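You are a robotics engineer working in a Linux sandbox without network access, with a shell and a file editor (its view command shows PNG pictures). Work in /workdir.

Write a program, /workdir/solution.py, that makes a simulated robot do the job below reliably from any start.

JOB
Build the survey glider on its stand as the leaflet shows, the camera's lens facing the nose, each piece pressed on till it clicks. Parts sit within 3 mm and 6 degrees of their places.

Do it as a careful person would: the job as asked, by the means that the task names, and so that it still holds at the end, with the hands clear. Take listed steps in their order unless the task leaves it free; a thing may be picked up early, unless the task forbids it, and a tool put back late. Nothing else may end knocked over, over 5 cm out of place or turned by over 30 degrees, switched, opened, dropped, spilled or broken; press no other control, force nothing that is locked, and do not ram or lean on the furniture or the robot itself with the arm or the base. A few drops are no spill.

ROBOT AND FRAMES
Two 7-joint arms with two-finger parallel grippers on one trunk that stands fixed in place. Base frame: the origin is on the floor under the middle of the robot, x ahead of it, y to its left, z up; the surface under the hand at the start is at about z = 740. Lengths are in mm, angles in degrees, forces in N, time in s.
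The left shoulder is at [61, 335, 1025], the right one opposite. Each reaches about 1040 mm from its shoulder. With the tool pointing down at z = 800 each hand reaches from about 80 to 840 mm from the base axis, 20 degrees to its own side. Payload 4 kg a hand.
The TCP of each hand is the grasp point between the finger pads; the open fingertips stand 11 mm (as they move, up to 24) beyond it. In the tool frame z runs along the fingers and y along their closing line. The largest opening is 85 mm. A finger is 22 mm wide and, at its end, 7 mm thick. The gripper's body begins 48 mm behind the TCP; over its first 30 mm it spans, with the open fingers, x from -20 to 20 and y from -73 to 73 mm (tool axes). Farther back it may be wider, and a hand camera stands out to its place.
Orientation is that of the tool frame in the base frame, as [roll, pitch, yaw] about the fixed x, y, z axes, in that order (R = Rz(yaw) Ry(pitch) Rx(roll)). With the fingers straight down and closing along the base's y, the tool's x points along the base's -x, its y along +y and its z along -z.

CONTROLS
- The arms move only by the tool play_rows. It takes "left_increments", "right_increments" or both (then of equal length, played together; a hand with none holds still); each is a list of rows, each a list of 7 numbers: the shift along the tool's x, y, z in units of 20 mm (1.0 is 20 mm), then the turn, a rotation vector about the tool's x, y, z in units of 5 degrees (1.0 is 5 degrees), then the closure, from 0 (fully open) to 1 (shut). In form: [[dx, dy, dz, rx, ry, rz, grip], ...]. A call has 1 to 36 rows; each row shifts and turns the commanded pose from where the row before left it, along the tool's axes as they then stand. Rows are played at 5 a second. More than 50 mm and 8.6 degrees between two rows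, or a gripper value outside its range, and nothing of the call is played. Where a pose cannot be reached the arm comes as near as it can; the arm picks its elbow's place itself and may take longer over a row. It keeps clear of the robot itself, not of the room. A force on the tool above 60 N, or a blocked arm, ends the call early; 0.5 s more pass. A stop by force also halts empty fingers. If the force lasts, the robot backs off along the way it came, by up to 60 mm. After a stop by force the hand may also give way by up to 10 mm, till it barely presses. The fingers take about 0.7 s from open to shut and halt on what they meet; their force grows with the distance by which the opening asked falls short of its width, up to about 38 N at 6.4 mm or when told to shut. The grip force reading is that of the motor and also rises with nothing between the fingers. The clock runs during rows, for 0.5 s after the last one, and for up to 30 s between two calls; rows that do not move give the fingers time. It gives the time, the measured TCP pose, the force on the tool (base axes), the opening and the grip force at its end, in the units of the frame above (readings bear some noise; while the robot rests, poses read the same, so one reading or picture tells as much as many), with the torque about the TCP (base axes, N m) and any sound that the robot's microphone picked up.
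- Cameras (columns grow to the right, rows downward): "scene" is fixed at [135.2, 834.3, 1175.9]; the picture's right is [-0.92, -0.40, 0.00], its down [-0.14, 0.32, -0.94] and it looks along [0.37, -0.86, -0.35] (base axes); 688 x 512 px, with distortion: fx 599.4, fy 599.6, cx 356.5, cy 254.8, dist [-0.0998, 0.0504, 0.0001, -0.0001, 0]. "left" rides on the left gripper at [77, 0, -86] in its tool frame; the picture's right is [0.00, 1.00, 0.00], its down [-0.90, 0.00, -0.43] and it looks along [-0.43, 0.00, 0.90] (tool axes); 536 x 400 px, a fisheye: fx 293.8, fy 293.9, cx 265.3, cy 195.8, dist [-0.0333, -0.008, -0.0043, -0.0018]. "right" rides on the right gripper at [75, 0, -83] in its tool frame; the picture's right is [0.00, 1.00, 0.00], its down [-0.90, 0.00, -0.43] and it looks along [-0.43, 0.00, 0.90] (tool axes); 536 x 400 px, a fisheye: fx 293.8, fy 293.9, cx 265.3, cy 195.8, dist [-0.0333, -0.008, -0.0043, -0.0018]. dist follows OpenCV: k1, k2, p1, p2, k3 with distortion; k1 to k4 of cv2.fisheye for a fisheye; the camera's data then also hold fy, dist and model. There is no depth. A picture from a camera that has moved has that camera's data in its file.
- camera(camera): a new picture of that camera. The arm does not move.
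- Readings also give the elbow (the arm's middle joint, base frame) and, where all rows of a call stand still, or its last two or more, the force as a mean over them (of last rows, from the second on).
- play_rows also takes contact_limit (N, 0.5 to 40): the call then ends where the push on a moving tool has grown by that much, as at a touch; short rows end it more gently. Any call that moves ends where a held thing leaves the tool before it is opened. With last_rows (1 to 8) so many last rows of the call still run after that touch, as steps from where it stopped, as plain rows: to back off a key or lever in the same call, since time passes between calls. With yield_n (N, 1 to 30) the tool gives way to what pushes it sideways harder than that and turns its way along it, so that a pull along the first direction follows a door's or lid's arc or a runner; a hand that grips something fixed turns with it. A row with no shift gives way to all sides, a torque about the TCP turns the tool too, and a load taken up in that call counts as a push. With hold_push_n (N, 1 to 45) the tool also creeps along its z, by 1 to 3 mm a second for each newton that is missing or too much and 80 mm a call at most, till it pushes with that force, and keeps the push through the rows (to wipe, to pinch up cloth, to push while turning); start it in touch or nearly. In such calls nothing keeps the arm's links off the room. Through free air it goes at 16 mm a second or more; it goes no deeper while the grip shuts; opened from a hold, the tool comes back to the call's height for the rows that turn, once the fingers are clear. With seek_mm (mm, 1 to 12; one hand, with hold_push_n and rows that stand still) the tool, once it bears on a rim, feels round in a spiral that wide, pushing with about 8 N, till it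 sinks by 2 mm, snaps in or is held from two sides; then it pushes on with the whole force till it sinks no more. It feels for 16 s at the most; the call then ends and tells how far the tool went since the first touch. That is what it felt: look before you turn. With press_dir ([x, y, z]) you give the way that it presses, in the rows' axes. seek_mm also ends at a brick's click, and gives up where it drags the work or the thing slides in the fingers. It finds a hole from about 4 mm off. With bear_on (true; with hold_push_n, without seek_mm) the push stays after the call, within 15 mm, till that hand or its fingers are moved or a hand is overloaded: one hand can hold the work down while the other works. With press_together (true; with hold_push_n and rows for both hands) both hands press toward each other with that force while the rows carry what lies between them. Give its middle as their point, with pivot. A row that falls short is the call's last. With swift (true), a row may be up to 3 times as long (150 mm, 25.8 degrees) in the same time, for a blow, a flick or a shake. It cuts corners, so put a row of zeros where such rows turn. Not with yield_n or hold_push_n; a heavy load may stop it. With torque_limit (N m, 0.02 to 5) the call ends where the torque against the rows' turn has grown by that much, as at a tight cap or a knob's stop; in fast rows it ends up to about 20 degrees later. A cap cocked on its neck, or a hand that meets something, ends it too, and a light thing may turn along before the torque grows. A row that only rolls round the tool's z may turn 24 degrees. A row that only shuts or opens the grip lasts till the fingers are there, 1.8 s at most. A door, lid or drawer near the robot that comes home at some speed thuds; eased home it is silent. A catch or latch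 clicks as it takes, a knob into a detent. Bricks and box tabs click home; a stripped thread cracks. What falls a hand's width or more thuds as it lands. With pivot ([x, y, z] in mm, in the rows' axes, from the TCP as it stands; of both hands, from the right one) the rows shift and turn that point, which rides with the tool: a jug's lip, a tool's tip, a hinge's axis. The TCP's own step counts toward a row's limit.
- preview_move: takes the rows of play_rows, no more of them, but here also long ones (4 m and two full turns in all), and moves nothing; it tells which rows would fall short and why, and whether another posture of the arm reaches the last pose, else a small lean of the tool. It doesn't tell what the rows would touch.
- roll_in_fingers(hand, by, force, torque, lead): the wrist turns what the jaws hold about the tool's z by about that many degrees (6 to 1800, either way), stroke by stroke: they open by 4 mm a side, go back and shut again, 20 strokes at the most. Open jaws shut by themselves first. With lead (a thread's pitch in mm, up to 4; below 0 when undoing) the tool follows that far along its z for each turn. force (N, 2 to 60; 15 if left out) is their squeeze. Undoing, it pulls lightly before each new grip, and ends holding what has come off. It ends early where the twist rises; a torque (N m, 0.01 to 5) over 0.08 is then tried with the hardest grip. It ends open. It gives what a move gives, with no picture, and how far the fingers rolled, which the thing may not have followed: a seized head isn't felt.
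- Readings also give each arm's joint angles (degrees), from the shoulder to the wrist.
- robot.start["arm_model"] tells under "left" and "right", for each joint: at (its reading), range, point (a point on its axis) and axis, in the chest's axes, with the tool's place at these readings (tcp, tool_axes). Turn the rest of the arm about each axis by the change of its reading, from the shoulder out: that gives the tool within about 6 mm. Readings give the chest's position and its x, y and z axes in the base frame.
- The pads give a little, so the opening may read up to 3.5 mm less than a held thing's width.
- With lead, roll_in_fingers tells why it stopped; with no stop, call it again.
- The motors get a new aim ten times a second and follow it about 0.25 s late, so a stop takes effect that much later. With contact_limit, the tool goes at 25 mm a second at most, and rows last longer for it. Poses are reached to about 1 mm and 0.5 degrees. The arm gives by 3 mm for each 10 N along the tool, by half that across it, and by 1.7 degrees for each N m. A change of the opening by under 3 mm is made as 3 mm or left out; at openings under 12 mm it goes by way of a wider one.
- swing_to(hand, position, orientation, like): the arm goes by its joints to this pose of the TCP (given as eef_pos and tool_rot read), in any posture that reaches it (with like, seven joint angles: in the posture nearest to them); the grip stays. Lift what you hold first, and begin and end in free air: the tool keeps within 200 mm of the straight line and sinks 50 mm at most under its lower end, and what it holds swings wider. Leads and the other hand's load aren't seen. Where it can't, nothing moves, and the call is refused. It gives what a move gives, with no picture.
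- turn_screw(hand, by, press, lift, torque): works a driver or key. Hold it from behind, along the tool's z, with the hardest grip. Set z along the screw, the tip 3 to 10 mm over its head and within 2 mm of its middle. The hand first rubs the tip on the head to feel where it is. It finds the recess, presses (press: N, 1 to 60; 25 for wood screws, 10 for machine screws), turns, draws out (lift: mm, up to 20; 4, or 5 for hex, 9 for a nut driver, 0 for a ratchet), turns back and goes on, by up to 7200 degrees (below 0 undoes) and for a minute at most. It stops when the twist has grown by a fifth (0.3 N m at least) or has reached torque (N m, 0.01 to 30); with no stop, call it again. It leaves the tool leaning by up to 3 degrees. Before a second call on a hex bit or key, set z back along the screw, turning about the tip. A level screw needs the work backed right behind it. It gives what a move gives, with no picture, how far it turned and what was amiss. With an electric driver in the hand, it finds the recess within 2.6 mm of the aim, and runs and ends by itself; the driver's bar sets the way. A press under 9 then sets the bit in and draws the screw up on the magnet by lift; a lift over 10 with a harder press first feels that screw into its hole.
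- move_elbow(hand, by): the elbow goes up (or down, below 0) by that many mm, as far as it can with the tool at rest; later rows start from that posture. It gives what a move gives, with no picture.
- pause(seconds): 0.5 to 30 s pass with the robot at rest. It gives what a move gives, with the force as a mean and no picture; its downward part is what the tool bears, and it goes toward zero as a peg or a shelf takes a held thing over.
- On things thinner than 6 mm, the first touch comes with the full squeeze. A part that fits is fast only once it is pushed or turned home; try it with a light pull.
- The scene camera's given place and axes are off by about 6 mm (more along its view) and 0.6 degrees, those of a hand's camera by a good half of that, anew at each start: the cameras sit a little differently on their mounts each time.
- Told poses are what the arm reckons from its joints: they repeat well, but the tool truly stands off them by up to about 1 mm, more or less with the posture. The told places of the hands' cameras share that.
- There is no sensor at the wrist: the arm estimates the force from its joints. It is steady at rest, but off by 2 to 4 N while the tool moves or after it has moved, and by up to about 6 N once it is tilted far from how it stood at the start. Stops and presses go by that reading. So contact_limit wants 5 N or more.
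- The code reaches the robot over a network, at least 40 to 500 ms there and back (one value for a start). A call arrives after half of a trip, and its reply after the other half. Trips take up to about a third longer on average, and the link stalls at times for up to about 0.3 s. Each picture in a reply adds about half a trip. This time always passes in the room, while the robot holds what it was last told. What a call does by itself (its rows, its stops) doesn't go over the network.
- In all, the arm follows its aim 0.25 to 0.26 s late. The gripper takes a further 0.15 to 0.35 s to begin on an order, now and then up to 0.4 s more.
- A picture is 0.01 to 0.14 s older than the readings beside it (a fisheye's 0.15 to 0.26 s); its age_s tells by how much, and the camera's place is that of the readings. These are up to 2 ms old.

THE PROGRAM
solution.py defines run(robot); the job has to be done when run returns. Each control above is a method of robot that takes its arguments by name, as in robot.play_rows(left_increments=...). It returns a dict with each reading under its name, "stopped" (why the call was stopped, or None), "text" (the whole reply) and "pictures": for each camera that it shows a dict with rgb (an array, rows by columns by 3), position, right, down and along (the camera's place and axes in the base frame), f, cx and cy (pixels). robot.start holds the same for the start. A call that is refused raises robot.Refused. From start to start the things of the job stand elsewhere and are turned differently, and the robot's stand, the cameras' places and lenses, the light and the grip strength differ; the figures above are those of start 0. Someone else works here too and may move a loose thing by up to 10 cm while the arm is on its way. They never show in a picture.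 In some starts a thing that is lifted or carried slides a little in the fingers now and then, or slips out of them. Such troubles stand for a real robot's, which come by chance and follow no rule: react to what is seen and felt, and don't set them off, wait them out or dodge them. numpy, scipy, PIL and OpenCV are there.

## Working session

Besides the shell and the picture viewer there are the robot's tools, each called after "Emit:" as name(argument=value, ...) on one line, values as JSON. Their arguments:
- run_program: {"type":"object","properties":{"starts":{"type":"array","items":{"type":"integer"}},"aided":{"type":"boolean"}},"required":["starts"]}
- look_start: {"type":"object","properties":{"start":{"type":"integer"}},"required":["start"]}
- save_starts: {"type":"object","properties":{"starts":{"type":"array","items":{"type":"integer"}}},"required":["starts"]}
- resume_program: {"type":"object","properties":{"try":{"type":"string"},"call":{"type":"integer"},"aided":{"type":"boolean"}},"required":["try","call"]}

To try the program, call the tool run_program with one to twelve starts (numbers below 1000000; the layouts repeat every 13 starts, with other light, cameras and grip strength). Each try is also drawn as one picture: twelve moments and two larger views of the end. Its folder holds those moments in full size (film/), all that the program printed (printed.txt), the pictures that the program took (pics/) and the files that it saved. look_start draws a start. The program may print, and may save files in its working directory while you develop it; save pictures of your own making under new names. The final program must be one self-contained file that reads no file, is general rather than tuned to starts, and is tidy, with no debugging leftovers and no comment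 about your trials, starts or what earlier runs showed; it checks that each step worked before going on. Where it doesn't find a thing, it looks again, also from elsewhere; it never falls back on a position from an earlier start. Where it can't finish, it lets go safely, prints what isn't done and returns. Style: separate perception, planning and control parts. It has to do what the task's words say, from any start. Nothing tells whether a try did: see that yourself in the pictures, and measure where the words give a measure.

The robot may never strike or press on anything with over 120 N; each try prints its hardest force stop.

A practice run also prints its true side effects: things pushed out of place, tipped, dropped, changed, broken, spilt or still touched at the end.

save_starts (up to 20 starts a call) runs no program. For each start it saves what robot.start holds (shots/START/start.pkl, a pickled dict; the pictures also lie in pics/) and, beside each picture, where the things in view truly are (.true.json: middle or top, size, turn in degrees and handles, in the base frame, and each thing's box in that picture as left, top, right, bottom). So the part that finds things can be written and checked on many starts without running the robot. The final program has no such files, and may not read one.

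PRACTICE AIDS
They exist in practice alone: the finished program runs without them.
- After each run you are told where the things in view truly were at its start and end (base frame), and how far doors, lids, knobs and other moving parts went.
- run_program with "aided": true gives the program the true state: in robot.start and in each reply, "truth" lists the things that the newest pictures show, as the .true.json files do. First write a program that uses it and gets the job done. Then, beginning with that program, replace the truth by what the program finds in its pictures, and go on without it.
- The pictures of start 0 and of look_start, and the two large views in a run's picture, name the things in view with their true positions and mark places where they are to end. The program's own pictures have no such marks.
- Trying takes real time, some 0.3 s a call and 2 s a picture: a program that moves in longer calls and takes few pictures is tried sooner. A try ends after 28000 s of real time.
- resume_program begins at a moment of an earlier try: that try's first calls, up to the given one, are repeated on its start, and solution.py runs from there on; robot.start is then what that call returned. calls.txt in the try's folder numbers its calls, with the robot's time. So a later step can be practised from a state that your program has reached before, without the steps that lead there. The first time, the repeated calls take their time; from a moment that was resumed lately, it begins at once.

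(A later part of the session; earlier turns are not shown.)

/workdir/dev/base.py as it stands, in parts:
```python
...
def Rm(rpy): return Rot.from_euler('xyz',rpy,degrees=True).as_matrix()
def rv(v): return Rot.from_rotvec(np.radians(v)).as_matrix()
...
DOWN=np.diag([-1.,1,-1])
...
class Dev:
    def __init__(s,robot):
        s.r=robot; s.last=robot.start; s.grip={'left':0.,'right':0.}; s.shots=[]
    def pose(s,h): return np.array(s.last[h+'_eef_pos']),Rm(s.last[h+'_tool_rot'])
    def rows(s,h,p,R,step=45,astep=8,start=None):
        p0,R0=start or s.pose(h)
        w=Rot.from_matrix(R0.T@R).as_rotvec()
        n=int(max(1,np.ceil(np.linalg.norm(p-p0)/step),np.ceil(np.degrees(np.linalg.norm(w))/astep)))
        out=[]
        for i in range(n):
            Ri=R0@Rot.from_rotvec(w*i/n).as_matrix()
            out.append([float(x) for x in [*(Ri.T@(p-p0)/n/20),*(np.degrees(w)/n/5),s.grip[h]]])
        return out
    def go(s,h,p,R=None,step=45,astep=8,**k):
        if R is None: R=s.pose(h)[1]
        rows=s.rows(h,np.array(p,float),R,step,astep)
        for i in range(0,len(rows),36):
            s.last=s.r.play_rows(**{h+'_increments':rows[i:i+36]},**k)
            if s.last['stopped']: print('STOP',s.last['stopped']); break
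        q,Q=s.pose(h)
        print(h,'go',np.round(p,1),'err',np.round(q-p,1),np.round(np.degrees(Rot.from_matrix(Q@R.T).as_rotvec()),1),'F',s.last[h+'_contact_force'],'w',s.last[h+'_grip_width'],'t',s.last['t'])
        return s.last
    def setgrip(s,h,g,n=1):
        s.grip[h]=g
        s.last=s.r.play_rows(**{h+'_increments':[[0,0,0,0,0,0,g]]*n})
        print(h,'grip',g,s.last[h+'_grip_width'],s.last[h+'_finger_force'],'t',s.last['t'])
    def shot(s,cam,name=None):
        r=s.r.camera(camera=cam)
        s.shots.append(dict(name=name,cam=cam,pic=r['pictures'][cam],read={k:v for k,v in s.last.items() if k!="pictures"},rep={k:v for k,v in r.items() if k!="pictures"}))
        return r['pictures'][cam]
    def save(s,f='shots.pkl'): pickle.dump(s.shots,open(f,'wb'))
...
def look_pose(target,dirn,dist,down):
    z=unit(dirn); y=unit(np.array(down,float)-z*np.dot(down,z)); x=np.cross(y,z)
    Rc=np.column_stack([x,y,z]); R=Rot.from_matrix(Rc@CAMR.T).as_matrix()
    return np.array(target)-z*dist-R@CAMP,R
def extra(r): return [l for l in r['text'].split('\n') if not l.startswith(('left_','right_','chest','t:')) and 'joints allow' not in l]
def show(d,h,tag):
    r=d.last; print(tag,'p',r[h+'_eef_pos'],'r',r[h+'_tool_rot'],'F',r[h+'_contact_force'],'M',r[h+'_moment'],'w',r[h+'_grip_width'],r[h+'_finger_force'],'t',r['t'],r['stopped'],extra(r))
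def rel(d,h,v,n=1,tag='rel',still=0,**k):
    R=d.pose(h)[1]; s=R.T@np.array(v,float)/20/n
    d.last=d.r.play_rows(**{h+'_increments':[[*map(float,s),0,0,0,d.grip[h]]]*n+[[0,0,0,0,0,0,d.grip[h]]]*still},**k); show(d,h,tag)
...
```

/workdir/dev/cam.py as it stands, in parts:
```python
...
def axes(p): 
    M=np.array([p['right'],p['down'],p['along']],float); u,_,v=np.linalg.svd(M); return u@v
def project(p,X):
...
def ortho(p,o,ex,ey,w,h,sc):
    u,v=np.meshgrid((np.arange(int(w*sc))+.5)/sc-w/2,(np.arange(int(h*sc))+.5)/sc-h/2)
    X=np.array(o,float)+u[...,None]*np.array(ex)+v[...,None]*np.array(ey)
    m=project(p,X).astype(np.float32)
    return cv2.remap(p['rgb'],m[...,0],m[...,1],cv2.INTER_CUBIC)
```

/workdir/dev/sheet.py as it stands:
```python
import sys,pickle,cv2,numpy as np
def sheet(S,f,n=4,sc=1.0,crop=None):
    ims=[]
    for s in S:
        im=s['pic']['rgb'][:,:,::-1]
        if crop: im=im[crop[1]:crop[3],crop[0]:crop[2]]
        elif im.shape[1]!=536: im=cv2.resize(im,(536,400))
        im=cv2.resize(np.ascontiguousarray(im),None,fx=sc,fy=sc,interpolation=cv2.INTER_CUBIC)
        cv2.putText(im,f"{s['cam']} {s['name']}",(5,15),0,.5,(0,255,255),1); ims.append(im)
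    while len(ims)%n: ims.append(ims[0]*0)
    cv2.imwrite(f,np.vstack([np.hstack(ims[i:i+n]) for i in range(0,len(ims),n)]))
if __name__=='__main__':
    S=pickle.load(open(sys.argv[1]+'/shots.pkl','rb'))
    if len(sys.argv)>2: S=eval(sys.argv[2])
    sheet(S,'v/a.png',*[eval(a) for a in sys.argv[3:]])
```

Emit:
run_program(starts=[0])

```text
start 0: the program ran to its end; ended at 55 s after 51 calls; force stops 0; side effects: none; picture: runs/005_start0/film.png
truly, at the start (base frame, mm): glider stand middle [508.0, 40.0, 783.0], turned -90.0 degrees; fuselage beam middle [490.0, 132.0, 759.0], turned -90.0 degrees; long jumbo pin middle [388.0, -65.0, 756.0], turned 111.0 degrees; long jumbo pin middle [404.0, -333.0, 756.0], turned 160.0 degrees; long jumbo pin middle [451.0, -174.0, 756.0], turned -54.0 degrees; long jumbo pin middle [354.0, -324.0, 755.0], turned 128.0 degrees; short jumbo pin middle [514.0, -150.0, 756.0], turned 44.0 degrees; short jumbo pin middle [422.0, -133.0, 756.0], turned -54.0 degrees; green-tipped wing middle [641.0, 349.0, 762.0], turned -167.0 degrees; red-tipped wing middle [598.0, -160.0, 762.0], turned -92.0 degrees; wing clamp middle [427.0, 317.0, 759.0], turned -159.0 degrees; tailplane middle [488.0, -276.0, 759.0], turned 54.0 degrees; tail fin middle [487.0, 317.0, 756.0], turned 61.0 degrees; canopy middle [549.0, 250.0, 760.0], turned -163.0 degrees; camera pod middle [468.0, 214.0, 764.0], turned 140.0 degrees; glider board middle [500.0, 40.0, 750.0], turned -90.0 degrees
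truly, at the end (base frame, mm): glider stand middle [508.0, 40.0, 783.0], turned -90.0 degrees; fuselage beam middle [498.0, 40.0, 809.0], turned -90.0 degrees; long jumbo pin middle [388.0, -65.0, 756.0], turned 111.0 degrees; long jumbo pin middle [404.0, -334.0, 756.0], turned 166.0 degrees; long jumbo pin middle [451.0, -174.0, 756.0], turned -55.0 degrees; long jumbo pin middle [355.0, -324.0, 755.0], turned 128.0 degrees; short jumbo pin middle [514.0, -150.0, 756.0], turned 44.0 degrees; short jumbo pin middle [422.0, -133.0, 756.0], turned -54.0 degrees; green-tipped wing middle [641.0, 349.0, 762.0], turned -167.0 degrees; red-tipped wing middle [598.0, -160.0, 762.0], turned -92.0 degrees; wing clamp middle [427.0, 317.0, 759.0], turned -159.0 degrees; tailplane middle [488.0, -277.0, 759.0], turned 54.0 degrees; tail fin middle [487.0, 317.0, 756.0], turned 61.0 degrees; canopy middle [549.0, 250.0, 760.0], turned -163.0 degrees; camera pod middle [468.0, 214.0, 764.0], turned 140.0 degrees; glider board middle [500.0, 40.0, 750.0], turned -90.0 degrees
.0 27.5 t 23.1 None []
-2 p [400.2, 239.9, 772.7] r [180.0, 0.0, -180.0] F [-0.9, 0.0, 6.6] M [0.21, -0.04, -0.1] w 0.0 28.0 t 24.3 None []
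-2 p [400.2, 239.9, 772.7] r [180.0, 0.0, -180.0] F [-1.9, 0.4, 11.5] M [0.22, -0.03, -0.08] w 0.0 27.6 t 25.6 None []
hold p [400.2, 239.8, 772.7] r [179.9, 0.0, -180.0] F [-3.2, 0.7, 19.0] M [0.24, 0.04, -0.07] w 0.0 27.9 t 27.8 None []
still p [400.2, 239.8, 772.7] r [179.9, 0.0, -180.0] F [-3.3, 0.7, 19.0] M [0.26, 0.01, -0.09] w 0.0 27.9 t 29.0 None []
up p [399.9, 239.8, 775.5] r [180.0, 0.0, -180.0] F [-0.7, 0.2, 1.2] M [0.12, -0.12, -0.08] w 0.0 28.2 t 29.8 None []
left go [400 240 850] err [ 0.1 -0.2  0. ] [ 0.  -0.1  0. ] F [-1.2, -0.9, -1.0] w 0.0 t 30.8
left grip 0.45 47.1 0.0 t 32.3
left go [500 132 850] err [-0.3 -0.1 -0.1] [ 0.1  0.1 -0. ] F [-1.8, 0.5, 0.4] w 47.1 t 33.8
left go [500 132 777] err [ 0.4 -0.3 -0.2] [0. 0. 0.] F [-0.6, 0.7, 1.1] w 47.1 t 35.0
left go [500 132 777] err [0.1 0.3 0.6] [ 0.  -0.1  0. ] F [-0.4, 1.0, 0.7] w 47.1 t 35.9
left grip 1 18.2 37.4 t 37.5
gripped p [500.2, 132.2, 777.5] r [180.0, 0.0, -180.0] F [-0.2, 1.3, 0.9] M [-0.02, -0.12, -0.06] w 18.2 37.4 t 37.5 None []
left go [500 132 860] err [-0.7  0.8 -0.1] [ 0.  -0.1  0. ] F [-2.0, 0.7, -0.2] w 18.2 t 38.7
left go [508  40 852] err [ 0.4 -1.  -1.2] [0.1 0.  0. ] F [0.4, 0.0, 1.0] w 18.2 t 39.9
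STOP stopped in row 1 (left hand): the held thing left the tool; the commanded pose is now the measured one
left go [508  40 852] err [-0.3 -0.5  1. ] [ 0.  -0.1  0. ] F [1.1, 0.5, 0.8] w 0.0 t 40.5
touch p [507.9, 39.5, 843.6] r [180.0, 0.0, -180.0] F [1.7, 0.2, 1.4] M [0.08, 0.24, -0.09] w 0.0 25.7 t 43.5 stopped in row 9 (left hand): the force on the tool changed by as much as was asked; the commanded pose now lies on the row's line, as far along as the tool got ["stopped in row 9 (left hand): the force on the tool changed by as much as was asked; the commanded pose now lies on the row's line, as far along as the tool got"]
hold p [508.1, 39.1, 843.3] r [-179.9, 0.2, 180.0] F [-1.0, 1.5, 13.8] M [0.15, 0.25, -0.08] w 0.0 27.9 t 46.3 None []
hold p [508.2, 39.1, 842.3] r [-179.9, 0.2, 180.0] F [-3.2, 4.1, 24.5] M [0.1, 0.43, 0.01] w 0.0 27.9 t 48.9 None ['heard: snap']
hold p [508.2, 38.9, 842.2] r [-179.9, 0.2, 180.0] F [-7.0, 7.1, 39.6] M [0.16, 0.6, -0.01] w 0.0 28.4 t 51.5 None []
left grip 0.5 42.9 0.2 t 53.7
up p [507.3, 40.3, 899.5] r [-180.0, 0.1, -179.9] F [-0.5, 0.2, 1.4] M [0.05, -0.17, -0.17] w 42.9 0.2 t 54.7 None []
```

```bash
cd /workdir; head -18 runs/005_start0/printed.txt | cut -c1-220; python3 dev/sheet.py runs/005_start0 "S[1:2]+S[5:]" 4 0.9
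```

```text
right go [ 508.  -147.4  920.2] err [-0.3 -0.2  0.6] [ 0.1  0.2 -0. ] F [-1.4, -0.7, 1.1] w 85.1 t 3.6
left go [400 240 900] err [-0.1  0.1 -0.8] [-0.1  0.1  0. ] F [0.7, -0.3, 2.0] w 85.1 t 5.6
left grip 0.25 64.2 0.1 t 7.4
left grip 0.5 42.6 0.0 t 9.2
left grip 0.75 21.3 0.1 t 10.9
left grip 1 0.0 28.0 t 12.5
left go [400 240 785] err [-0.1 -0.1 -0.3] [ 0.   0.2 -0. ] F [-0.9, 0.5, 1.3] w 0.0 t 13.9
rel p [399.7, 239.8, 784.9] r [180.0, 0.0, -180.0] F [-0.9, 0.2, 1.2] M [0.13, -0.21, -0.05] w 0.0 27.3 t 14.7 None []
rel p [400.5, 239.4, 785.1] r [180.0, -0.1, -180.0] F [-1.6, -1.6, 0.2] M [0.39, -0.25, -0.03] w 0.0 27.8 t 15.6 None []
rel p [400.6, 239.5, 785.3] r [180.0, 0.0, -180.0] F [-1.4, -1.7, 0.3] M [0.4, -0.24, -0.03] w 0.0 27.8 t 16.4 None []
rel p [400.6, 239.5, 785.3] r [180.0, 0.0, -180.0] F [-1.4, -1.7, 0.2] M [0.38, -0.24, -0.04] w 0.0 27.8 t 17.2 None []
rel p [400.5, 239.5, 785.3] r [180.0, 0.0, -180.0] F [-1.4, -1.7, 0.2] M [0.38, -0.22, -0.03] w 0.0 28.0 t 18.0 None []
rel p [400.6, 239.5, 785.3] r [180.0, 0.0, -180.0] F [-1.4, -1.8, 0.3] M [0.41, -0.24, -0.02] w 0.0 28.1 t 18.9 None []
rel p [400.6, 239.5, 785.3] r [180.0, 0.0, -180.0] F [-1.4, -1.8, 0.3] M [0.42, -0.24, -0.04] w 0.0 28.0 t 19.7 None []
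touch p [400.2, 239.8, 772.8] r [180.0, 0.0, -180.0] F [0.1, -0.4, 2.4] M [0.22, -0.07, -0.11] w 0.0 27.3 t 21.9 stopped in row 8 (left hand): the force on the tool changed by as much as was asked; the commanded pose now
still p [400.2, 239.9, 772.8] r [180.0, 0.0, -180.0] F [-0.1, -0.3, 1.8] M [0.23, -0.09, -0.1] w 0.0 27.5 t 23.1 None []
-2 p [400.2, 239.9, 772.7] r [180.0, 0.0, -180.0] F [-0.9, 0.0, 6.6] M [0.21, -0.04, -0.1] w 0.0 28.0 t 24.3 None []
-2 p [400.2, 239.9, 772.7] r [180.0, 0.0, -180.0] F [-1.9, 0.4, 11.5] M [0.22, -0.03, -0.08] w 0.0 27.6 t 25.6 None []
```

View /workdir/v/a.png

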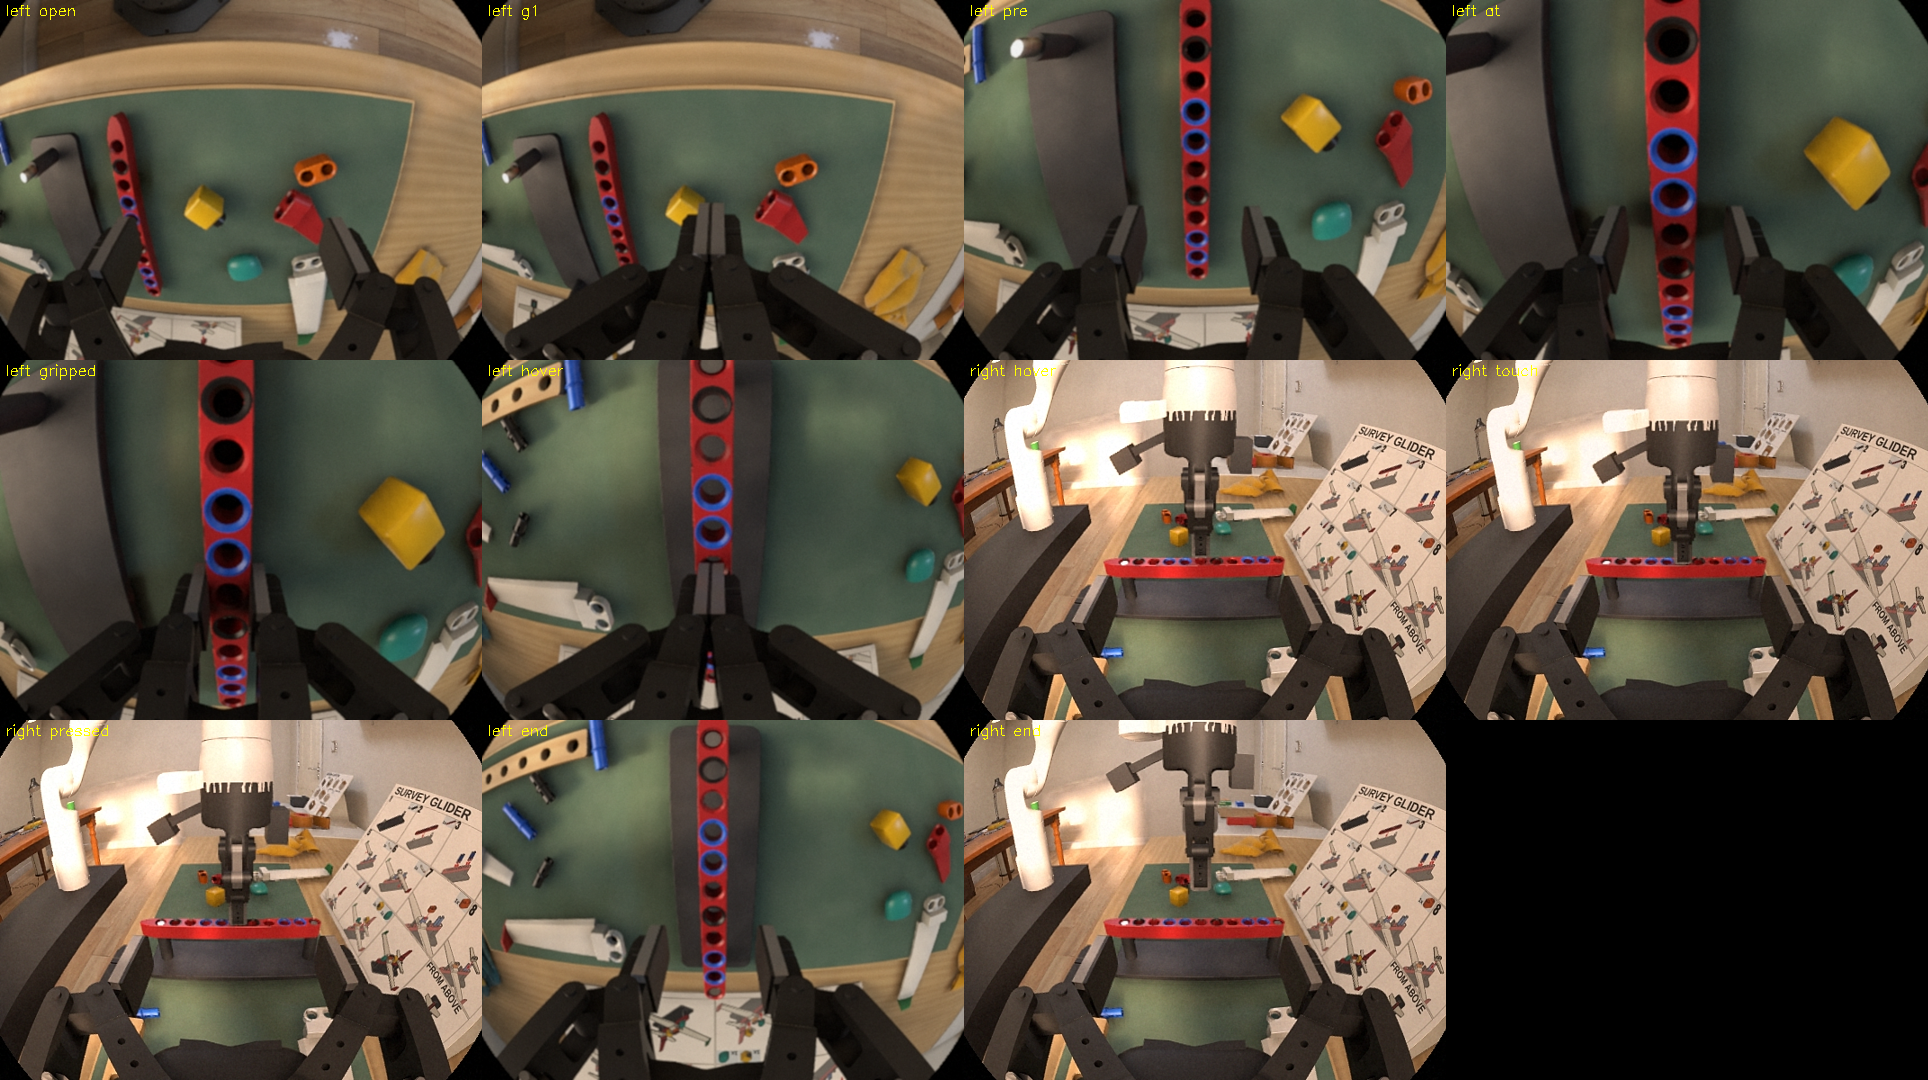

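```bash
cd /workdir; python3 - <<'E'
import sys; sys.path.insert(0,'dev')
from cam import *
from base import *
ims=[]
for s in range(13):
    d=pickle.load(open(f'shots/{s}/start.pkl','rb'))
    for h in('left','right'):
        p=d['pictures'][h]; R=Rm(d[h+'_tool_rot']); t=np.array(d[h+'_eef_pos'])
        c=R.T@(p['position']-t); A=axes(p)@R
        print(s,h,t,d[h+'_tool_rot'],c.round(1),np.degrees(Rot.from_matrix(A.T@np.linalg.inv(CAMR)).as_rotvec()).round(2),p['f'],p['cx'],p['cy'],p['dist'][0])
        if s<6:
            im=cv2.resize(p['rgb'][220:340,100:440,::-1],None,fx=3,fy=3,interpolation=cv2.INTER_CUBIC)
            im=(255*(im/255.)**.6).astype(np.uint8)
            for sy in(-1,1):
                P=np.array([[x,sy*y,z] for x in(-11,11) for y in(42.5,49.5) for z in(11,-26.5)])
                for u in project(p,P@R.T+t): cv2.circle(im,(int((u[0]-100+.5)*3),int((u[1]-220+.5)*3)),2,(0,255,0),-1)
            ims.append(im)
cv2.imwrite('v/a.png',np.vstack([np.hstack(ims[i:i+2]) for i in range(0,8,2)]))
E
```

```text
0 left [ 448.3   99.9 1074.9] [180.0, 0.0, -180.0] [ 77.2  -0.3 -86.7] [-0.03 -0.02 -0.09] 293.8 265.3 195.8 -0.0333
0 right [ 410.7 -206.4 1078.1] [180.0, 0.1, -179.9] [ 74.9  -0.3 -83. ] [-0.05 -0.01 -0.03] 293.8 265.3 195.8 -0.0333
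1 left [505.9 199.8 995.9] [-179.9, 0.1, 180.0] [ 77.7   0.1 -86.8] [-0.08  0.13  0.  ] 293.8 265.3 195.8 -0.0333
1 right [ 485.7 -244.2 1010.8] [-180.0, 0.1, 180.0] [ 77.   -0.5 -86. ] [-0.04  0.1  -0.02] 293.8 265.3 195.8 -0.0333
2 left [ 438.8  137.9 1099.1] [-180.0, 0.0, -179.9] [ 76.6   0.8 -86.8] [0.02 0.1  0.08] 293.8 265.3 195.8 -0.0333
2 right [ 490.3 -234.1 1032.2] [-180.0, 0.1, 180.0] [ 77.   -0.2 -86.5] [ 0.04  0.15 -0.  ] 293.8 265.3 195.8 -0.0333
3 left [ 449.3   95.  1044.1] [-180.0, -0.1, 180.0] [ 76.9  -0.8 -86.9] [ 0.01 -0.03  0.09] 293.8 265.3 195.8 -0.0333
3 right [ 495.1 -353.4 1060.2] [179.9, 0.0, -179.7] [ 76.4   0.2 -86.3] [-0.04 -0.01  0.04] 293.8 265.3 195.8 -0.0333
4 left [ 527.7  128.9 1009.6] [180.0, 0.0, 180.0] [ 77.1   1.  -87.2] [-0.04  0.06 -0.01] 293.8 265.3 195.8 -0.0333
4 right [ 455.4 -297.1 1053.7] [-179.9, 0.0, 179.9] [ 76.8  -0.3 -86.2] [ 0.   -0.01 -0.03] 293.8 265.3 195.8 -0.0333
5 left [ 457.2   47.5 1004.4] [180.0, 0.0, 180.0] [ 76.2  -1.2 -87.3] [-0.1  -0.01  0.03] 293.8 265.3 195.8 -0.0333
5 right [ 496.8 -382.1 1030.6] [180.0, 0.1, 180.0] [ 76.6   0.1 -86.6] [-0.09  0.02  0.  ] 293.8 265.3 195.8 -0.0333
6 left [ 428.2  167.3 1099.6] [-180.0, 0.0, -180.0] [ 77.1   0.9 -87. ] [-0.    0.04 -0.08] 293.8 265.3 195.8 -0.0333
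6 right [ 414.3 -198.2 1093. ] [-179.9, 0.0, -179.8] [ 76.8  -0.1 -86.4] [-0.05  0.05  0.02] 293.8 265.3 195.8 -0.0333
7 left [ 540.8   44.9 1099.9] [180.0, 0.0, 180.0] [ 76.7  -0.7 -86.8] [-0.01  0.05 -0.08] 293.8 265.3 195.8 -0.0333
7 right [ 516.9 -413.5 1029. ] [-179.9, 0.2, -180.0] [ 76.6   0.1 -86.5] [ 0.    0.08 -0.08] 293.8 265.3 195.8 -0.0333
8 left [ 454.9   66.4 1089.5] [180.0, 0.0, 180.0] [ 76.7   0.6 -87. ] [ 0.02 -0.07 -0.02] 293.8 265.3 195.8 -0.0333
8 right [ 519.4 -351.6 1010. ] [180.0, 0.1, -180.0] [ 77.2  -0.4 -86.5] [-0.01 -0.04  0.01] 293.8 265.3 195.8 -0.0333
9 left [ 453.1   76.6 1025.4] [180.0, 0.0, -179.9] [ 75.9   0.  -86.9] [-0.02  0.07  0.01] 293.8 265.3 195.8 -0.0333
9 right [ 489.5 -391.6 1050.6] [180.0, 0.0, 180.0] [ 76.9   0.4 -86.5] [ 0.   -0.01 -0.02] 293.8 265.3 195.8 -0.0333
10 left [ 373.    43.5 1037.7] [-179.9, -0.1, 180.0] [ 76.7   1.1 -87.1] [-0.04 -0.06  0.04] 293.8 265.3 195.8 -0.0333
10 right [ 442.9 -315.3 1069.6] [180.0, 0.1, 180.0] [ 76.8  -0.1 -85.5] [-0.01  0.02 -0.03] 293.8 265.3 195.8 -0.0333
11 left [ 536.    88.7 1012.8] [-179.8, 0.0, -179.9] [ 77.3   0.6 -86.7] [-0.04 -0.04  0.05] 293.8 265.3 195.8 -0.0333
11 right [ 474.5 -265.4 1063.4] [-180.0, 0.0, -180.0] [ 77.   -0.2 -86.2] [-0.01 -0.04  0.02] 293.8 265.3 195.8 -0.0333
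12 left [ 445.2  114.5 1064.5] [180.0, 0.0, -180.0] [ 76.   -0.7 -87.1] [-0.07 -0.   -0.02] 293.8 265.3 195.8 -0.0333
12 right [ 532.6 -326.1 1004. ] [-180.0, 0.0, 180.0] [ 76.8   0.6 -86.2] [-0.01 -0.04 -0.02] 293.8 265.3 195.8 -0.0333
```

View /workdir/v/a.png

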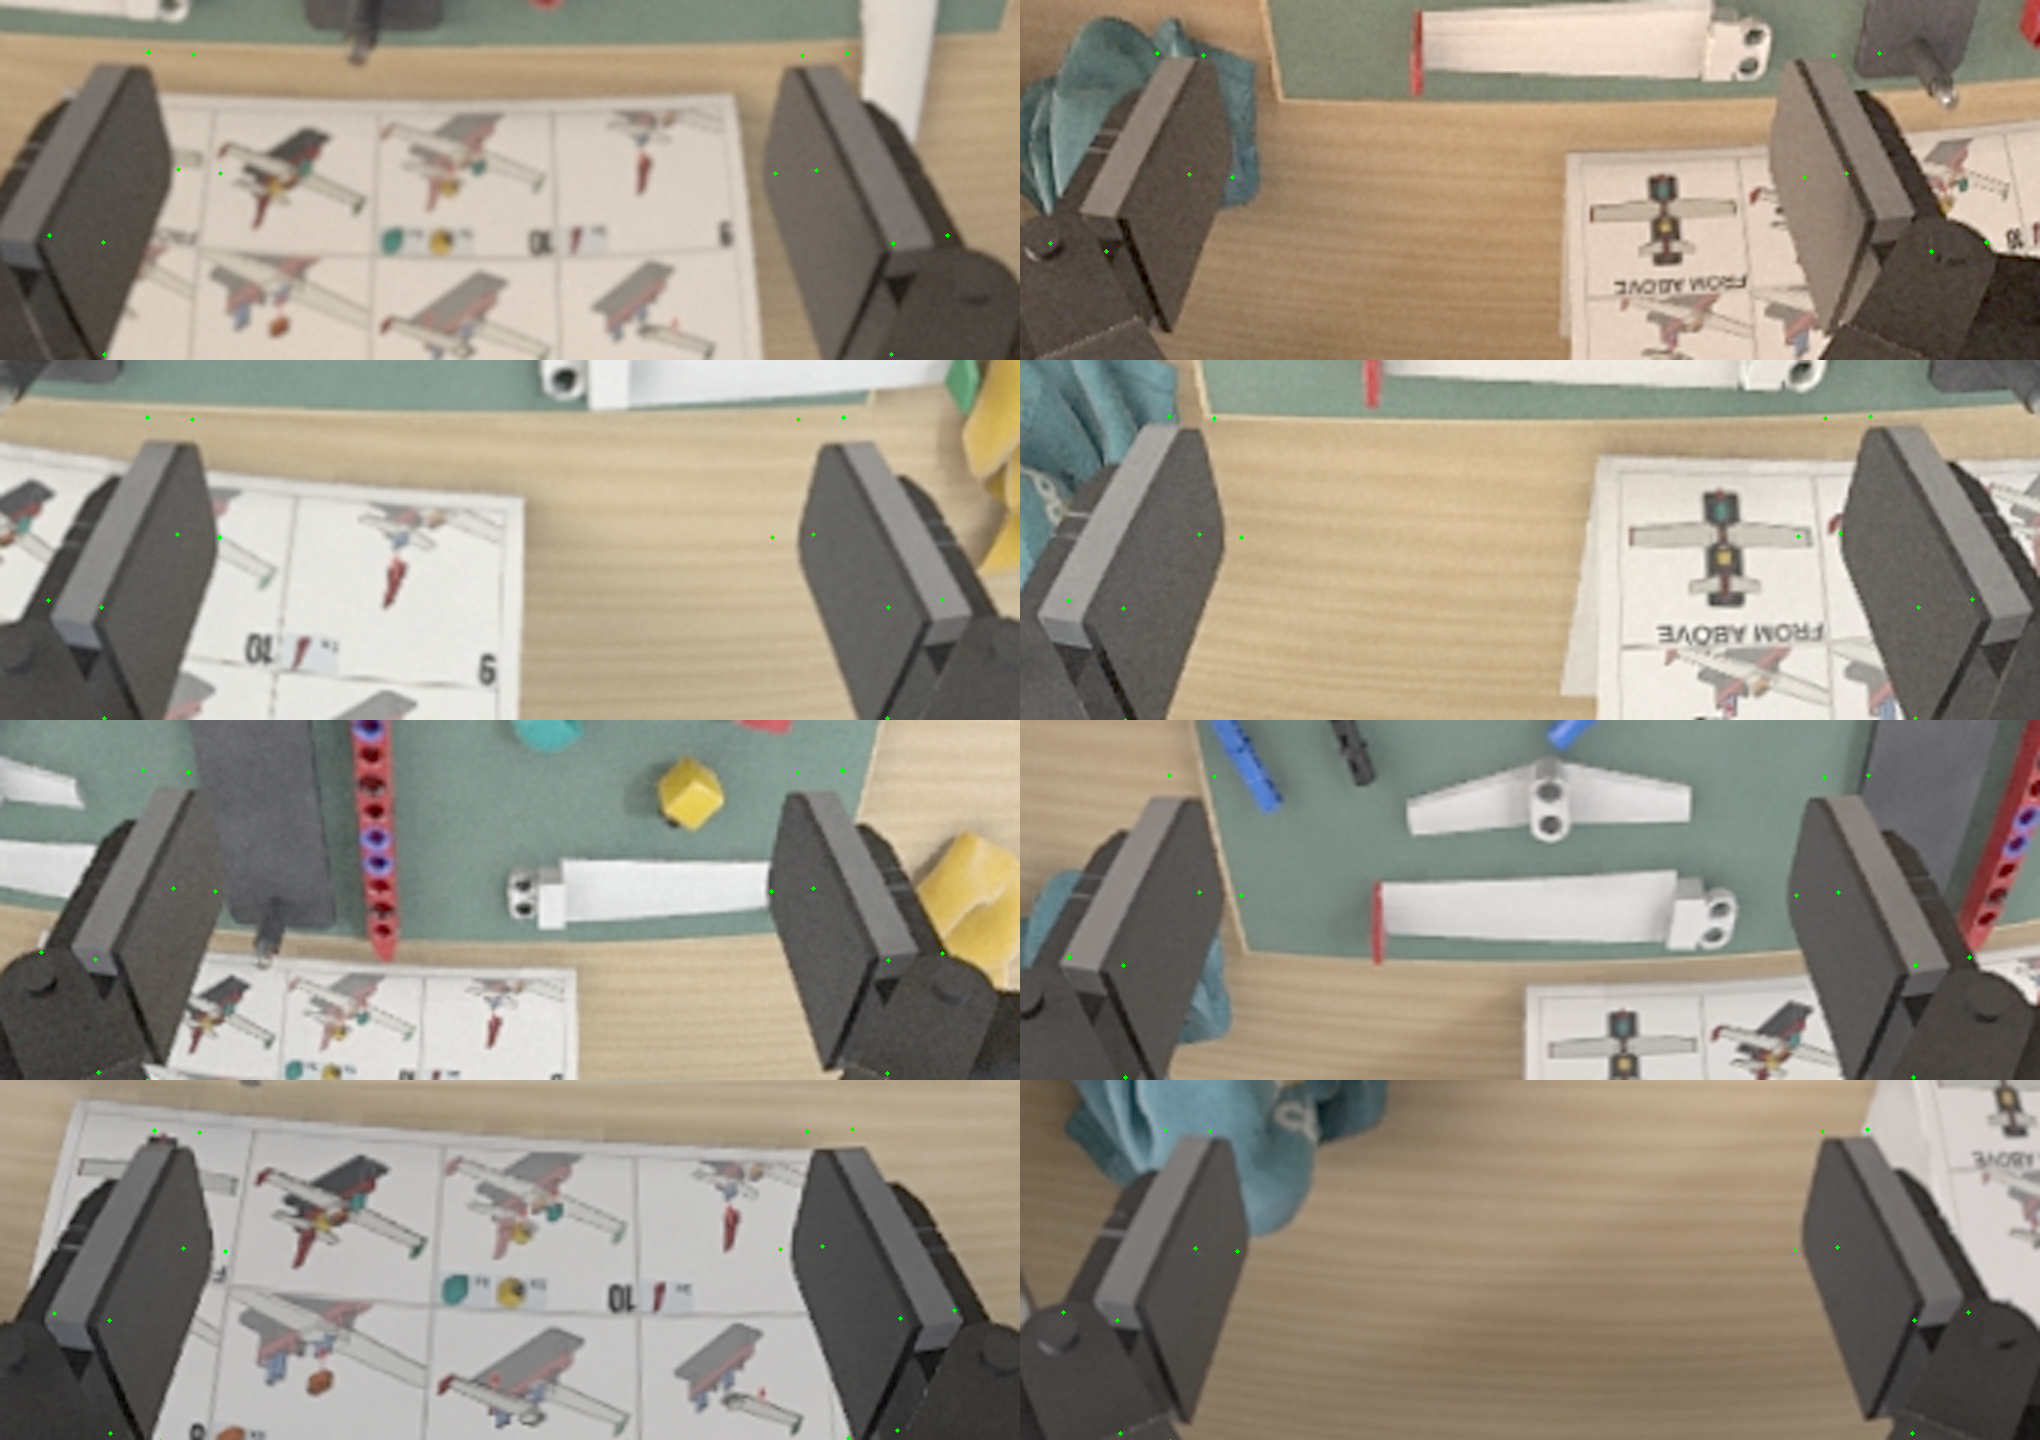

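```bash
cd /workdir; python3 - <<'E'
import sys; sys.path.insert(0,'dev')
from cam import *
from base import *
for run in('004_start0','005_start0'):
  S=pickle.load(open(f'runs/{run}/shots.pkl','rb'))
  for s in S[::3]:
    h=s['cam'];d=s['read'];p=s['pic']; R=Rm(d[h+'_tool_rot']); t=np.array(d[h+'_eef_pos'])
    c=R.T@(p['position']-t); A=axes(p)@R
    print(h,t,d[h+'_tool_rot'],c.round(1),np.degrees(Rot.from_matrix(A.T@np.linalg.inv(CAMR)).as_rotvec()).round(2))
s=S[-1]; t=np.array(s['read']['left_eef_pos'])
im=ortho(s['pic'],t+[0,0,50],[1,0,0],[0,0,-1],300,340,3)[:,:,::-1].copy()
for x in range(-140,141,20): cv2.line(im,(int((x+150)*3),0),(int((x+150)*3),1020),(0,255,0),1); cv2.putText(im,str(-x),(int((x+150)*3),1000),0,.45,(0,255,255))
for z in range(-100,220,20): cv2.line(im,(0,int((220-z)*3)),(900,int((220-z)*3)),(0,255,0),1); cv2.putText(im,str(-z),(0,int((220-z)*3)),0,.45,(255,0,0))
cv2.imwrite('v/a.png',im)
E
```

```text
right [ 482.8 -174.7  817.1] [179.9, -25.5, 180.0] [ 75.   -0.3 -83. ] [ 0.02 -0.06 -0.05]
right [ 389.5 -332.6  822.7] [-179.7, 14.5, 179.9] [ 75.1  -0.4 -83. ] [-0.05 -0.03  0.  ]
right [ 545.5 -149.1  816.9] [179.6, -25.8, -179.9] [ 75.1   0.  -82.9] [ 0.13 -0.17 -0.02]
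right [ 473.3 -275.5  825.9] [-179.5, 14.2, 179.9] [ 75.   -0.4 -83.1] [-0.03 -0.02 -0.06]
right [593.6 -76.4 829.1] [-179.8, 14.4, 110.1] [ 74.9  -0.  -82.9] [-0.14  0.04 -0.1 ]
right [548.   19.9 908.7] [-179.9, -25.2, 179.9] [ 74.4  -1.3 -82.7] [-0.1  -0.02 -0.07]
right [452.6 132.2 857.9] [-179.7, -25.7, 179.8] [ 75.1  -0.2 -82.4] [-0.03  0.01 -0.04]
right [486.1 190.5 858.6] [172.9, -13.6, -156.6] [ 75.3   0.  -82.8] [ 0.11 -0.05 -0.08]
right [521.3 222.5 824. ] [173.9, -3.7, -150.7] [ 75.2  -0.1 -82.8] [ 0.03 -0.1  -0.09]
right [537.  257.8 822.4] [173.7, 6.2, -130.1] [ 75.2  -0.4 -83. ] [ 0.06 -0.06 -0.07]
right [475.3 304.8 820.8] [172.7, 5.3, -129.1] [ 75.   -0.3 -83.1] [ 0.03  0.02 -0.09]
right [529.3 315.5 827.1] [178.0, 16.5, -118.9] [ 75.1  -0.5 -83.3] [ 0.05  0.03 -0.11]
right [ 507.7 -147.6  920.8] [-176.4, -87.0, 86.4] [ 74.6   0.4 -83.1] [-0.02  0.18 -0.07]
left [400.  240.2 900. ] [180.0, 0.0, -180.0] [ 77.4  -0.5 -86.9] [-0.03 -0.   -0.09]
left [499.7 131.9 849.9] [179.9, -0.1, -180.0] [ 77.7  -0.4 -86.7] [ 0.07 -0.15 -0.09]
left [507.7  39.5 853. ] [180.0, 0.1, -180.0] [ 77.3  -0.1 -86.8] [-0.01 -0.01 -0.08]
right [ 507.3 -147.5  920.6] [-178.6, -87.0, 88.6] [ 75.4   0.2 -82.9] [ 0.03  0.09 -0.12]
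```

View /workdir/v/a.png

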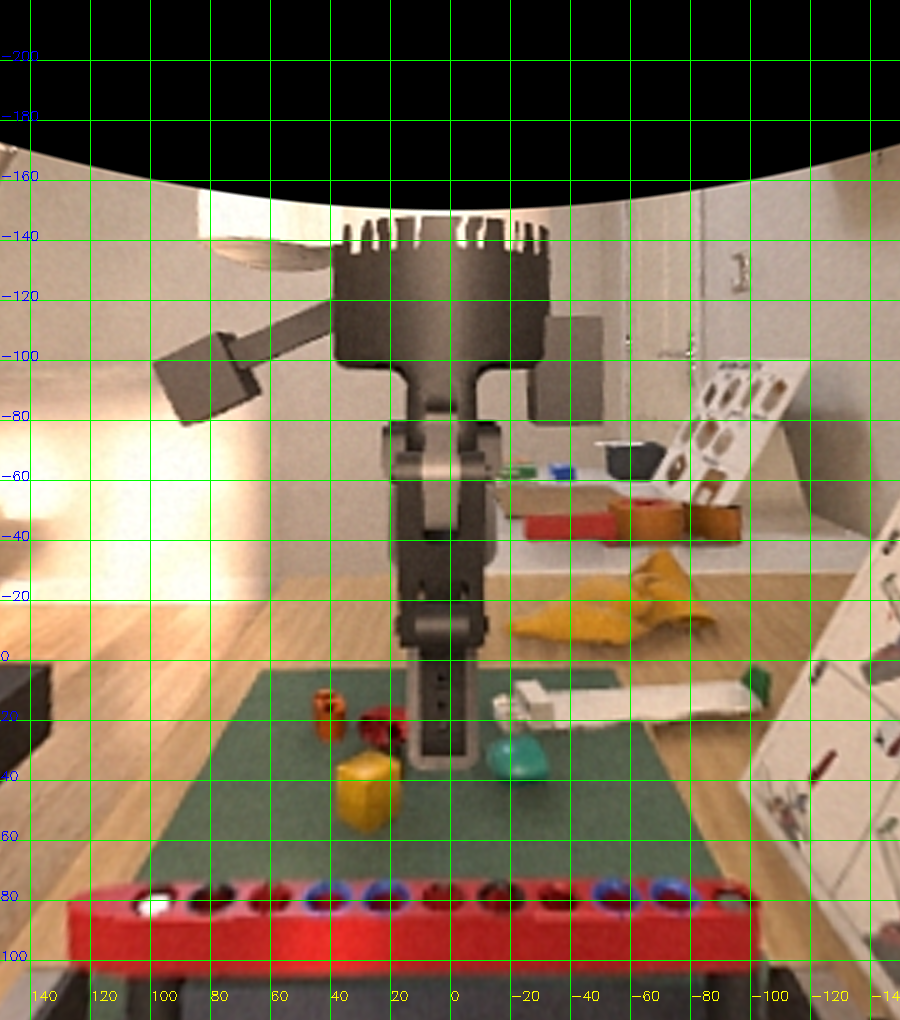

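```bash
cd /workdir; python3 - <<'E'
import re
s=open('dev/base.py').read()
s=s.replace("s.last=robot.start;","s.last=robot.start; s.cmd={};")
s=s.replace("p0,R0=start or s.pose(h)","p0,R0=s.cmd.get(h) or s.pose(h); s.cmd[h]=(p,R)")
s=s.replace("rows=s.rows(h,np.array(p,float),R,step,astep)","rows=s.rows(h,np.array(p,float),R,step,astep); rows+=[[0,0,0,0,0,0,s.grip[h]]]*2")
s=s.replace("print('STOP',s.last['stopped']); break","print('STOP',s.last['stopped']); s.cmd.pop(h); break")
s=s.replace("        print(h,'go'","        if np.linalg.norm(q-p)>2 or extra(s.last): print(extra(s.last),h,'go'")
s=s.replace("show(d,h,tag)\ndef fine","show(d,h,tag); d.cmd.pop(h,0)\ndef fine")
s=s.replace(",r['stopped'],extra(r))",",[e[:150] for e in extra(r) if not e.startswith('stopped in')],(r['stopped'] or '')[:60])")
open('dev/base.py','w').write(s)
E
cat dev/base.py > solution.py; cat >> solution.py <<'E'
def run(robot):
    d=Dev(robot); h='left'
    d.go('right',[338,-360,950],DOWN)
    d.setgrip(h,.55)
    d.go(h,[447,64,850],DOWN); d.go(h,[447,64,775],DOWN); d.setgrip(h,1)
    d.go(h,[447,64,850],DOWN); d.go(h,[458,-60,848],DOWN); show(d,h,'hover')
    rel(d,h,[0,0,-30],15,'touch',contact_limit=8)
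    rel(d,h,[0,0,0],10,'hold',hold_push_n=30)
    d.setgrip(h,.55); rel(d,h,[0,0,80],2,'up'); d.shot(h,'end')
    p,R=look_pose([438,-60,830],[0,-np.cos(.5),-np.sin(.5)],260,[0,0,-1]); 
    d.go(h,p+[0,40,30],R); d.shot(h,'obs0')
    h='right'; d.setgrip(h,.55)
    d.go(h,[338,-360,870],DOWN); d.shot(h,'pin'); d.go(h,[338,-360,812],DOWN); show(d,h,'at'); d.setgrip(h,1); d.go(h,[338,-360,900],DOWN); d.shot(h,'held')
    # pin bottom is 63 under the tcp
    for dx,dy,tilt in [(0,0,0),(1,0,0),(-1,0,0),(2,0,0),(-2,0,0),(3,0,0),(-3,0,0),(0,2,0),(0,-2,0),(0,0,3),(0,0,6)]:
        R=rv([0,tilt,0])@DOWN
        tip=np.array([418+dx,-60+dy,825]); p=tip-R@[0,0,63]
        d.go(h,p+[0,0,15],R); d.go(h,p,R); show(d,h,f'-- {dx},{dy},{tilt}')
        if dx==dy==0: d.shot(h,'hover'); d.shot('left','hover')
        rel(d,h,[0,0,-30],20,'touch',contact_limit=6)
        rel(d,h,[0,0,30],2,'up')
    p=np.array([418,-60,825+63]); d.go(h,p,DOWN)
    rel(d,h,[0,0,-30],20,'touch',contact_limit=6)
    for f in(10,15,20,30): rel(d,h,[0,0,0],8,f'hold{f}',hold_push_n=f)
    d.shot('left','in')
    d.setgrip(h,.7); rel(d,h,[0,0,60],2,'up'); d.shot(h,'end'); d.shot('left','end')
    d.save()
E
```

```text
(no output)
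```

Emit:
run_program(starts=[18])

```text
start 18: the program ran to its end; ended at 130 s after 82 calls; force stops 0; side effects: none; picture: runs/006_start18/film.png
truly, at the start (base frame, mm): glider stand middle [458.0, -60.0, 783.0], turned -90.0 degrees; fuselage beam middle [437.0, 64.0, 759.0], turned -90.0 degrees; long jumbo pin middle [266.0, -235.0, 747.0], turned -4.0 degrees; long jumbo pin middle [352.0, -436.0, 756.0], turned 62.0 degrees; long jumbo pin middle [460.0, -229.0, 756.0], turned -30.0 degrees; long jumbo pin middle [338.0, -360.0, 779.0], turned -90.0 degrees; short jumbo pin middle [384.0, -222.0, 756.0], turned -18.0 degrees; short jumbo pin middle [335.0, -395.0, 756.0], turned -70.0 degrees; green-tipped wing middle [539.0, 194.0, 762.0], turned 80.0 degrees; red-tipped wing middle [548.0, -260.0, 762.0], turned -92.0 degrees; wing clamp middle [449.0, 109.0, 759.0], turned 83.0 degrees; tailplane middle [427.0, -341.0, 759.0], turned -128.0 degrees; tail fin middle [435.0, 323.0, 752.0], turned 100.0 degrees; canopy middle [428.0, 257.0, 760.0], turned 8.0 degrees; camera pod middle [461.0, 171.0, 764.0], turned 90.0 degrees; glider leaflet middle [728.0, -65.0, 873.0], turned -93.0 degrees
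truly, at the end (base frame, mm): glider stand middle [458.0, -60.0, 783.0], turned -90.0 degrees; fuselage beam middle [448.0, -60.0, 809.0], turned -90.0 degrees; long jumbo pin middle [266.0, -235.0, 747.0], turned -4.0 degrees; long jumbo pin middle [352.0, -436.0, 756.0], turned 62.0 degrees; long jumbo pin middle [461.0, -228.0, 756.0], turned -30.0 degrees; long jumbo pin middle [418.0, -60.0, 828.0], turned -90.0 degrees; short jumbo pin middle [385.0, -222.0, 756.0], turned -18.0 degrees; short jumbo pin middle [335.0, -395.0, 756.0], turned -70.0 degrees; green-tipped wing middle [539.0, 194.0, 762.0], turned 80.0 degrees; red-tipped wing middle [548.0, -260.0, 762.0], turned -92.0 degrees; wing clamp middle [449.0, 109.0, 759.0], turned 83.0 degrees; tailplane middle [427.0, -341.0, 759.0], turned -128.0 degrees; tail fin middle [435.0, 323.0, 752.0], turned 100.0 degrees; canopy middle [428.0, 257.0, 760.0], turned 8.0 degrees; camera pod middle [461.0, 171.0, 764.0], turned 90.0 degrees; glider board middle [450.0, -60.0, 750.0], turned -90.0 degrees
 t 84.8 [] 
-- 0,2,0 p [418.6, -57.8, 887.2] r [179.8, -0.1, 179.9] F [-2.4, -2.6, 0.5] M [0.42, -0.24, 0.24] w 12.0 33.6 t 87.6 [] 
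touch p [418.1, -57.7, 881.9] r [179.8, -0.1, 179.9] F [-1.6, -3.0, -0.1] M [0.38, -0.23, 0.2] w 12.0 33.8 t 89.9 [] stopped in row 8 (right hand): the force on the tool changed
up p [417.9, -57.5, 911.9] r [179.8, -0.1, 179.9] F [0.2, -0.1, 0.5] M [0.0, 0.02, 0.11] w 12.0 34.2 t 91.1 [] 
-- 0,-2,0 p [418.6, -62.2, 888.4] r [-179.8, 0.1, 179.9] F [-0.1, -1.2, 1.8] M [0.23, -0.15, 0.17] w 12.0 33.2 t 93.9 [] 
touch p [418.7, -62.4, 881.6] r [-179.8, 0.1, 179.9] F [-0.2, -1.5, 0.6] M [0.21, -0.16, 0.16] w 12.0 33.6 t 96.3 [] stopped in row 8 (right hand): the force on the tool changed
up p [418.4, -62.4, 911.6] r [-179.8, 0.1, 179.9] F [0.5, -0.7, 0.4] M [0.23, 0.18, 0.22] w 12.0 33.5 t 97.5 [] 
-- 0,0,3 p [421.0, -60.5, 887.8] r [179.8, -3.0, 179.9] F [-0.8, -1.7, 0.5] M [0.2, -0.1, 0.18] w 12.0 33.8 t 100.3 [] 
touch p [421.4, -59.8, 881.4] r [179.9, -3.0, 179.9] F [-0.3, -0.7, 2.1] M [-0.1, -0.09, 0.21] w 12.0 33.8 t 103.4 [] stopped in row 7 (right hand): the force on the tool changed
up p [420.8, -59.9, 911.3] r [179.8, -3.0, -180.0] F [0.2, -1.4, -0.2] M [0.12, -0.09, 0.05] w 12.0 33.8 t 104.6 [] 
-- 0,0,6 p [425.1, -60.1, 887.5] r [179.9, -6.2, 179.9] F [-0.5, -0.5, 0.3] M [0.14, -0.01, 0.3] w 12.0 33.6 t 107.4 [] 
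touch p [425.8, -60.0, 882.0] r [179.8, -6.0, 179.9] F [-0.2, -0.4, 1.0] M [-0.14, -0.24, 0.31] w 12.0 33.7 t 110.6 [] stopped in row 7 (right hand): the force on the tool changed
up p [425.2, -59.9, 911.8] r [179.7, -6.0, 179.9] F [0.3, -1.5, -0.3] M [0.23, -0.12, 0.14] w 12.0 33.4 t 111.8 [] 
touch p [417.8, -60.6, 880.4] r [-179.6, -0.2, -179.6] F [-1.1, -2.8, 1.7] M [0.31, -0.15, 0.18] w 12.0 33.9 t 115.6 [] stopped in row 8 (right hand): the force on the tool changed
hold10 p [417.8, -60.5, 880.3] r [-179.6, -0.1, -179.6] F [-2.5, -3.4, 8.2] M [0.27, -0.1, 0.17] w 12.0 34.2 t 118.0 [] 
hold15 p [417.6, -60.4, 880.0] r [-179.7, -0.2, -179.7] F [-4.0, -4.0, 14.4] M [0.23, -0.07, 0.17] w 12.0 34.0 t 120.4 [] 
hold20 p [417.4, -59.9, 867.5] r [-179.7, -0.3, -179.7] F [-3.9, -2.4, 10.3] M [0.1, -0.11, 0.15] w 12.0 33.4 t 122.8 [] 
hold30 p [419.3, -60.3, 858.4] r [-179.9, 0.2, -179.6] F [-4.6, -3.2, 28.3] M [0.13, -0.08, 0.14] w 12.0 33.9 t 125.2 ['heard: snap'] 
right grip 0.7 25.6 0.0 t 127.6
up p [418.1, -60.2, 906.8] r [-179.9, -0.1, -179.6] F [-1.1, -1.2, 1.5] M [0.08, -0.24, 0.26] w 25.6 0.1 t 128.8 []
```

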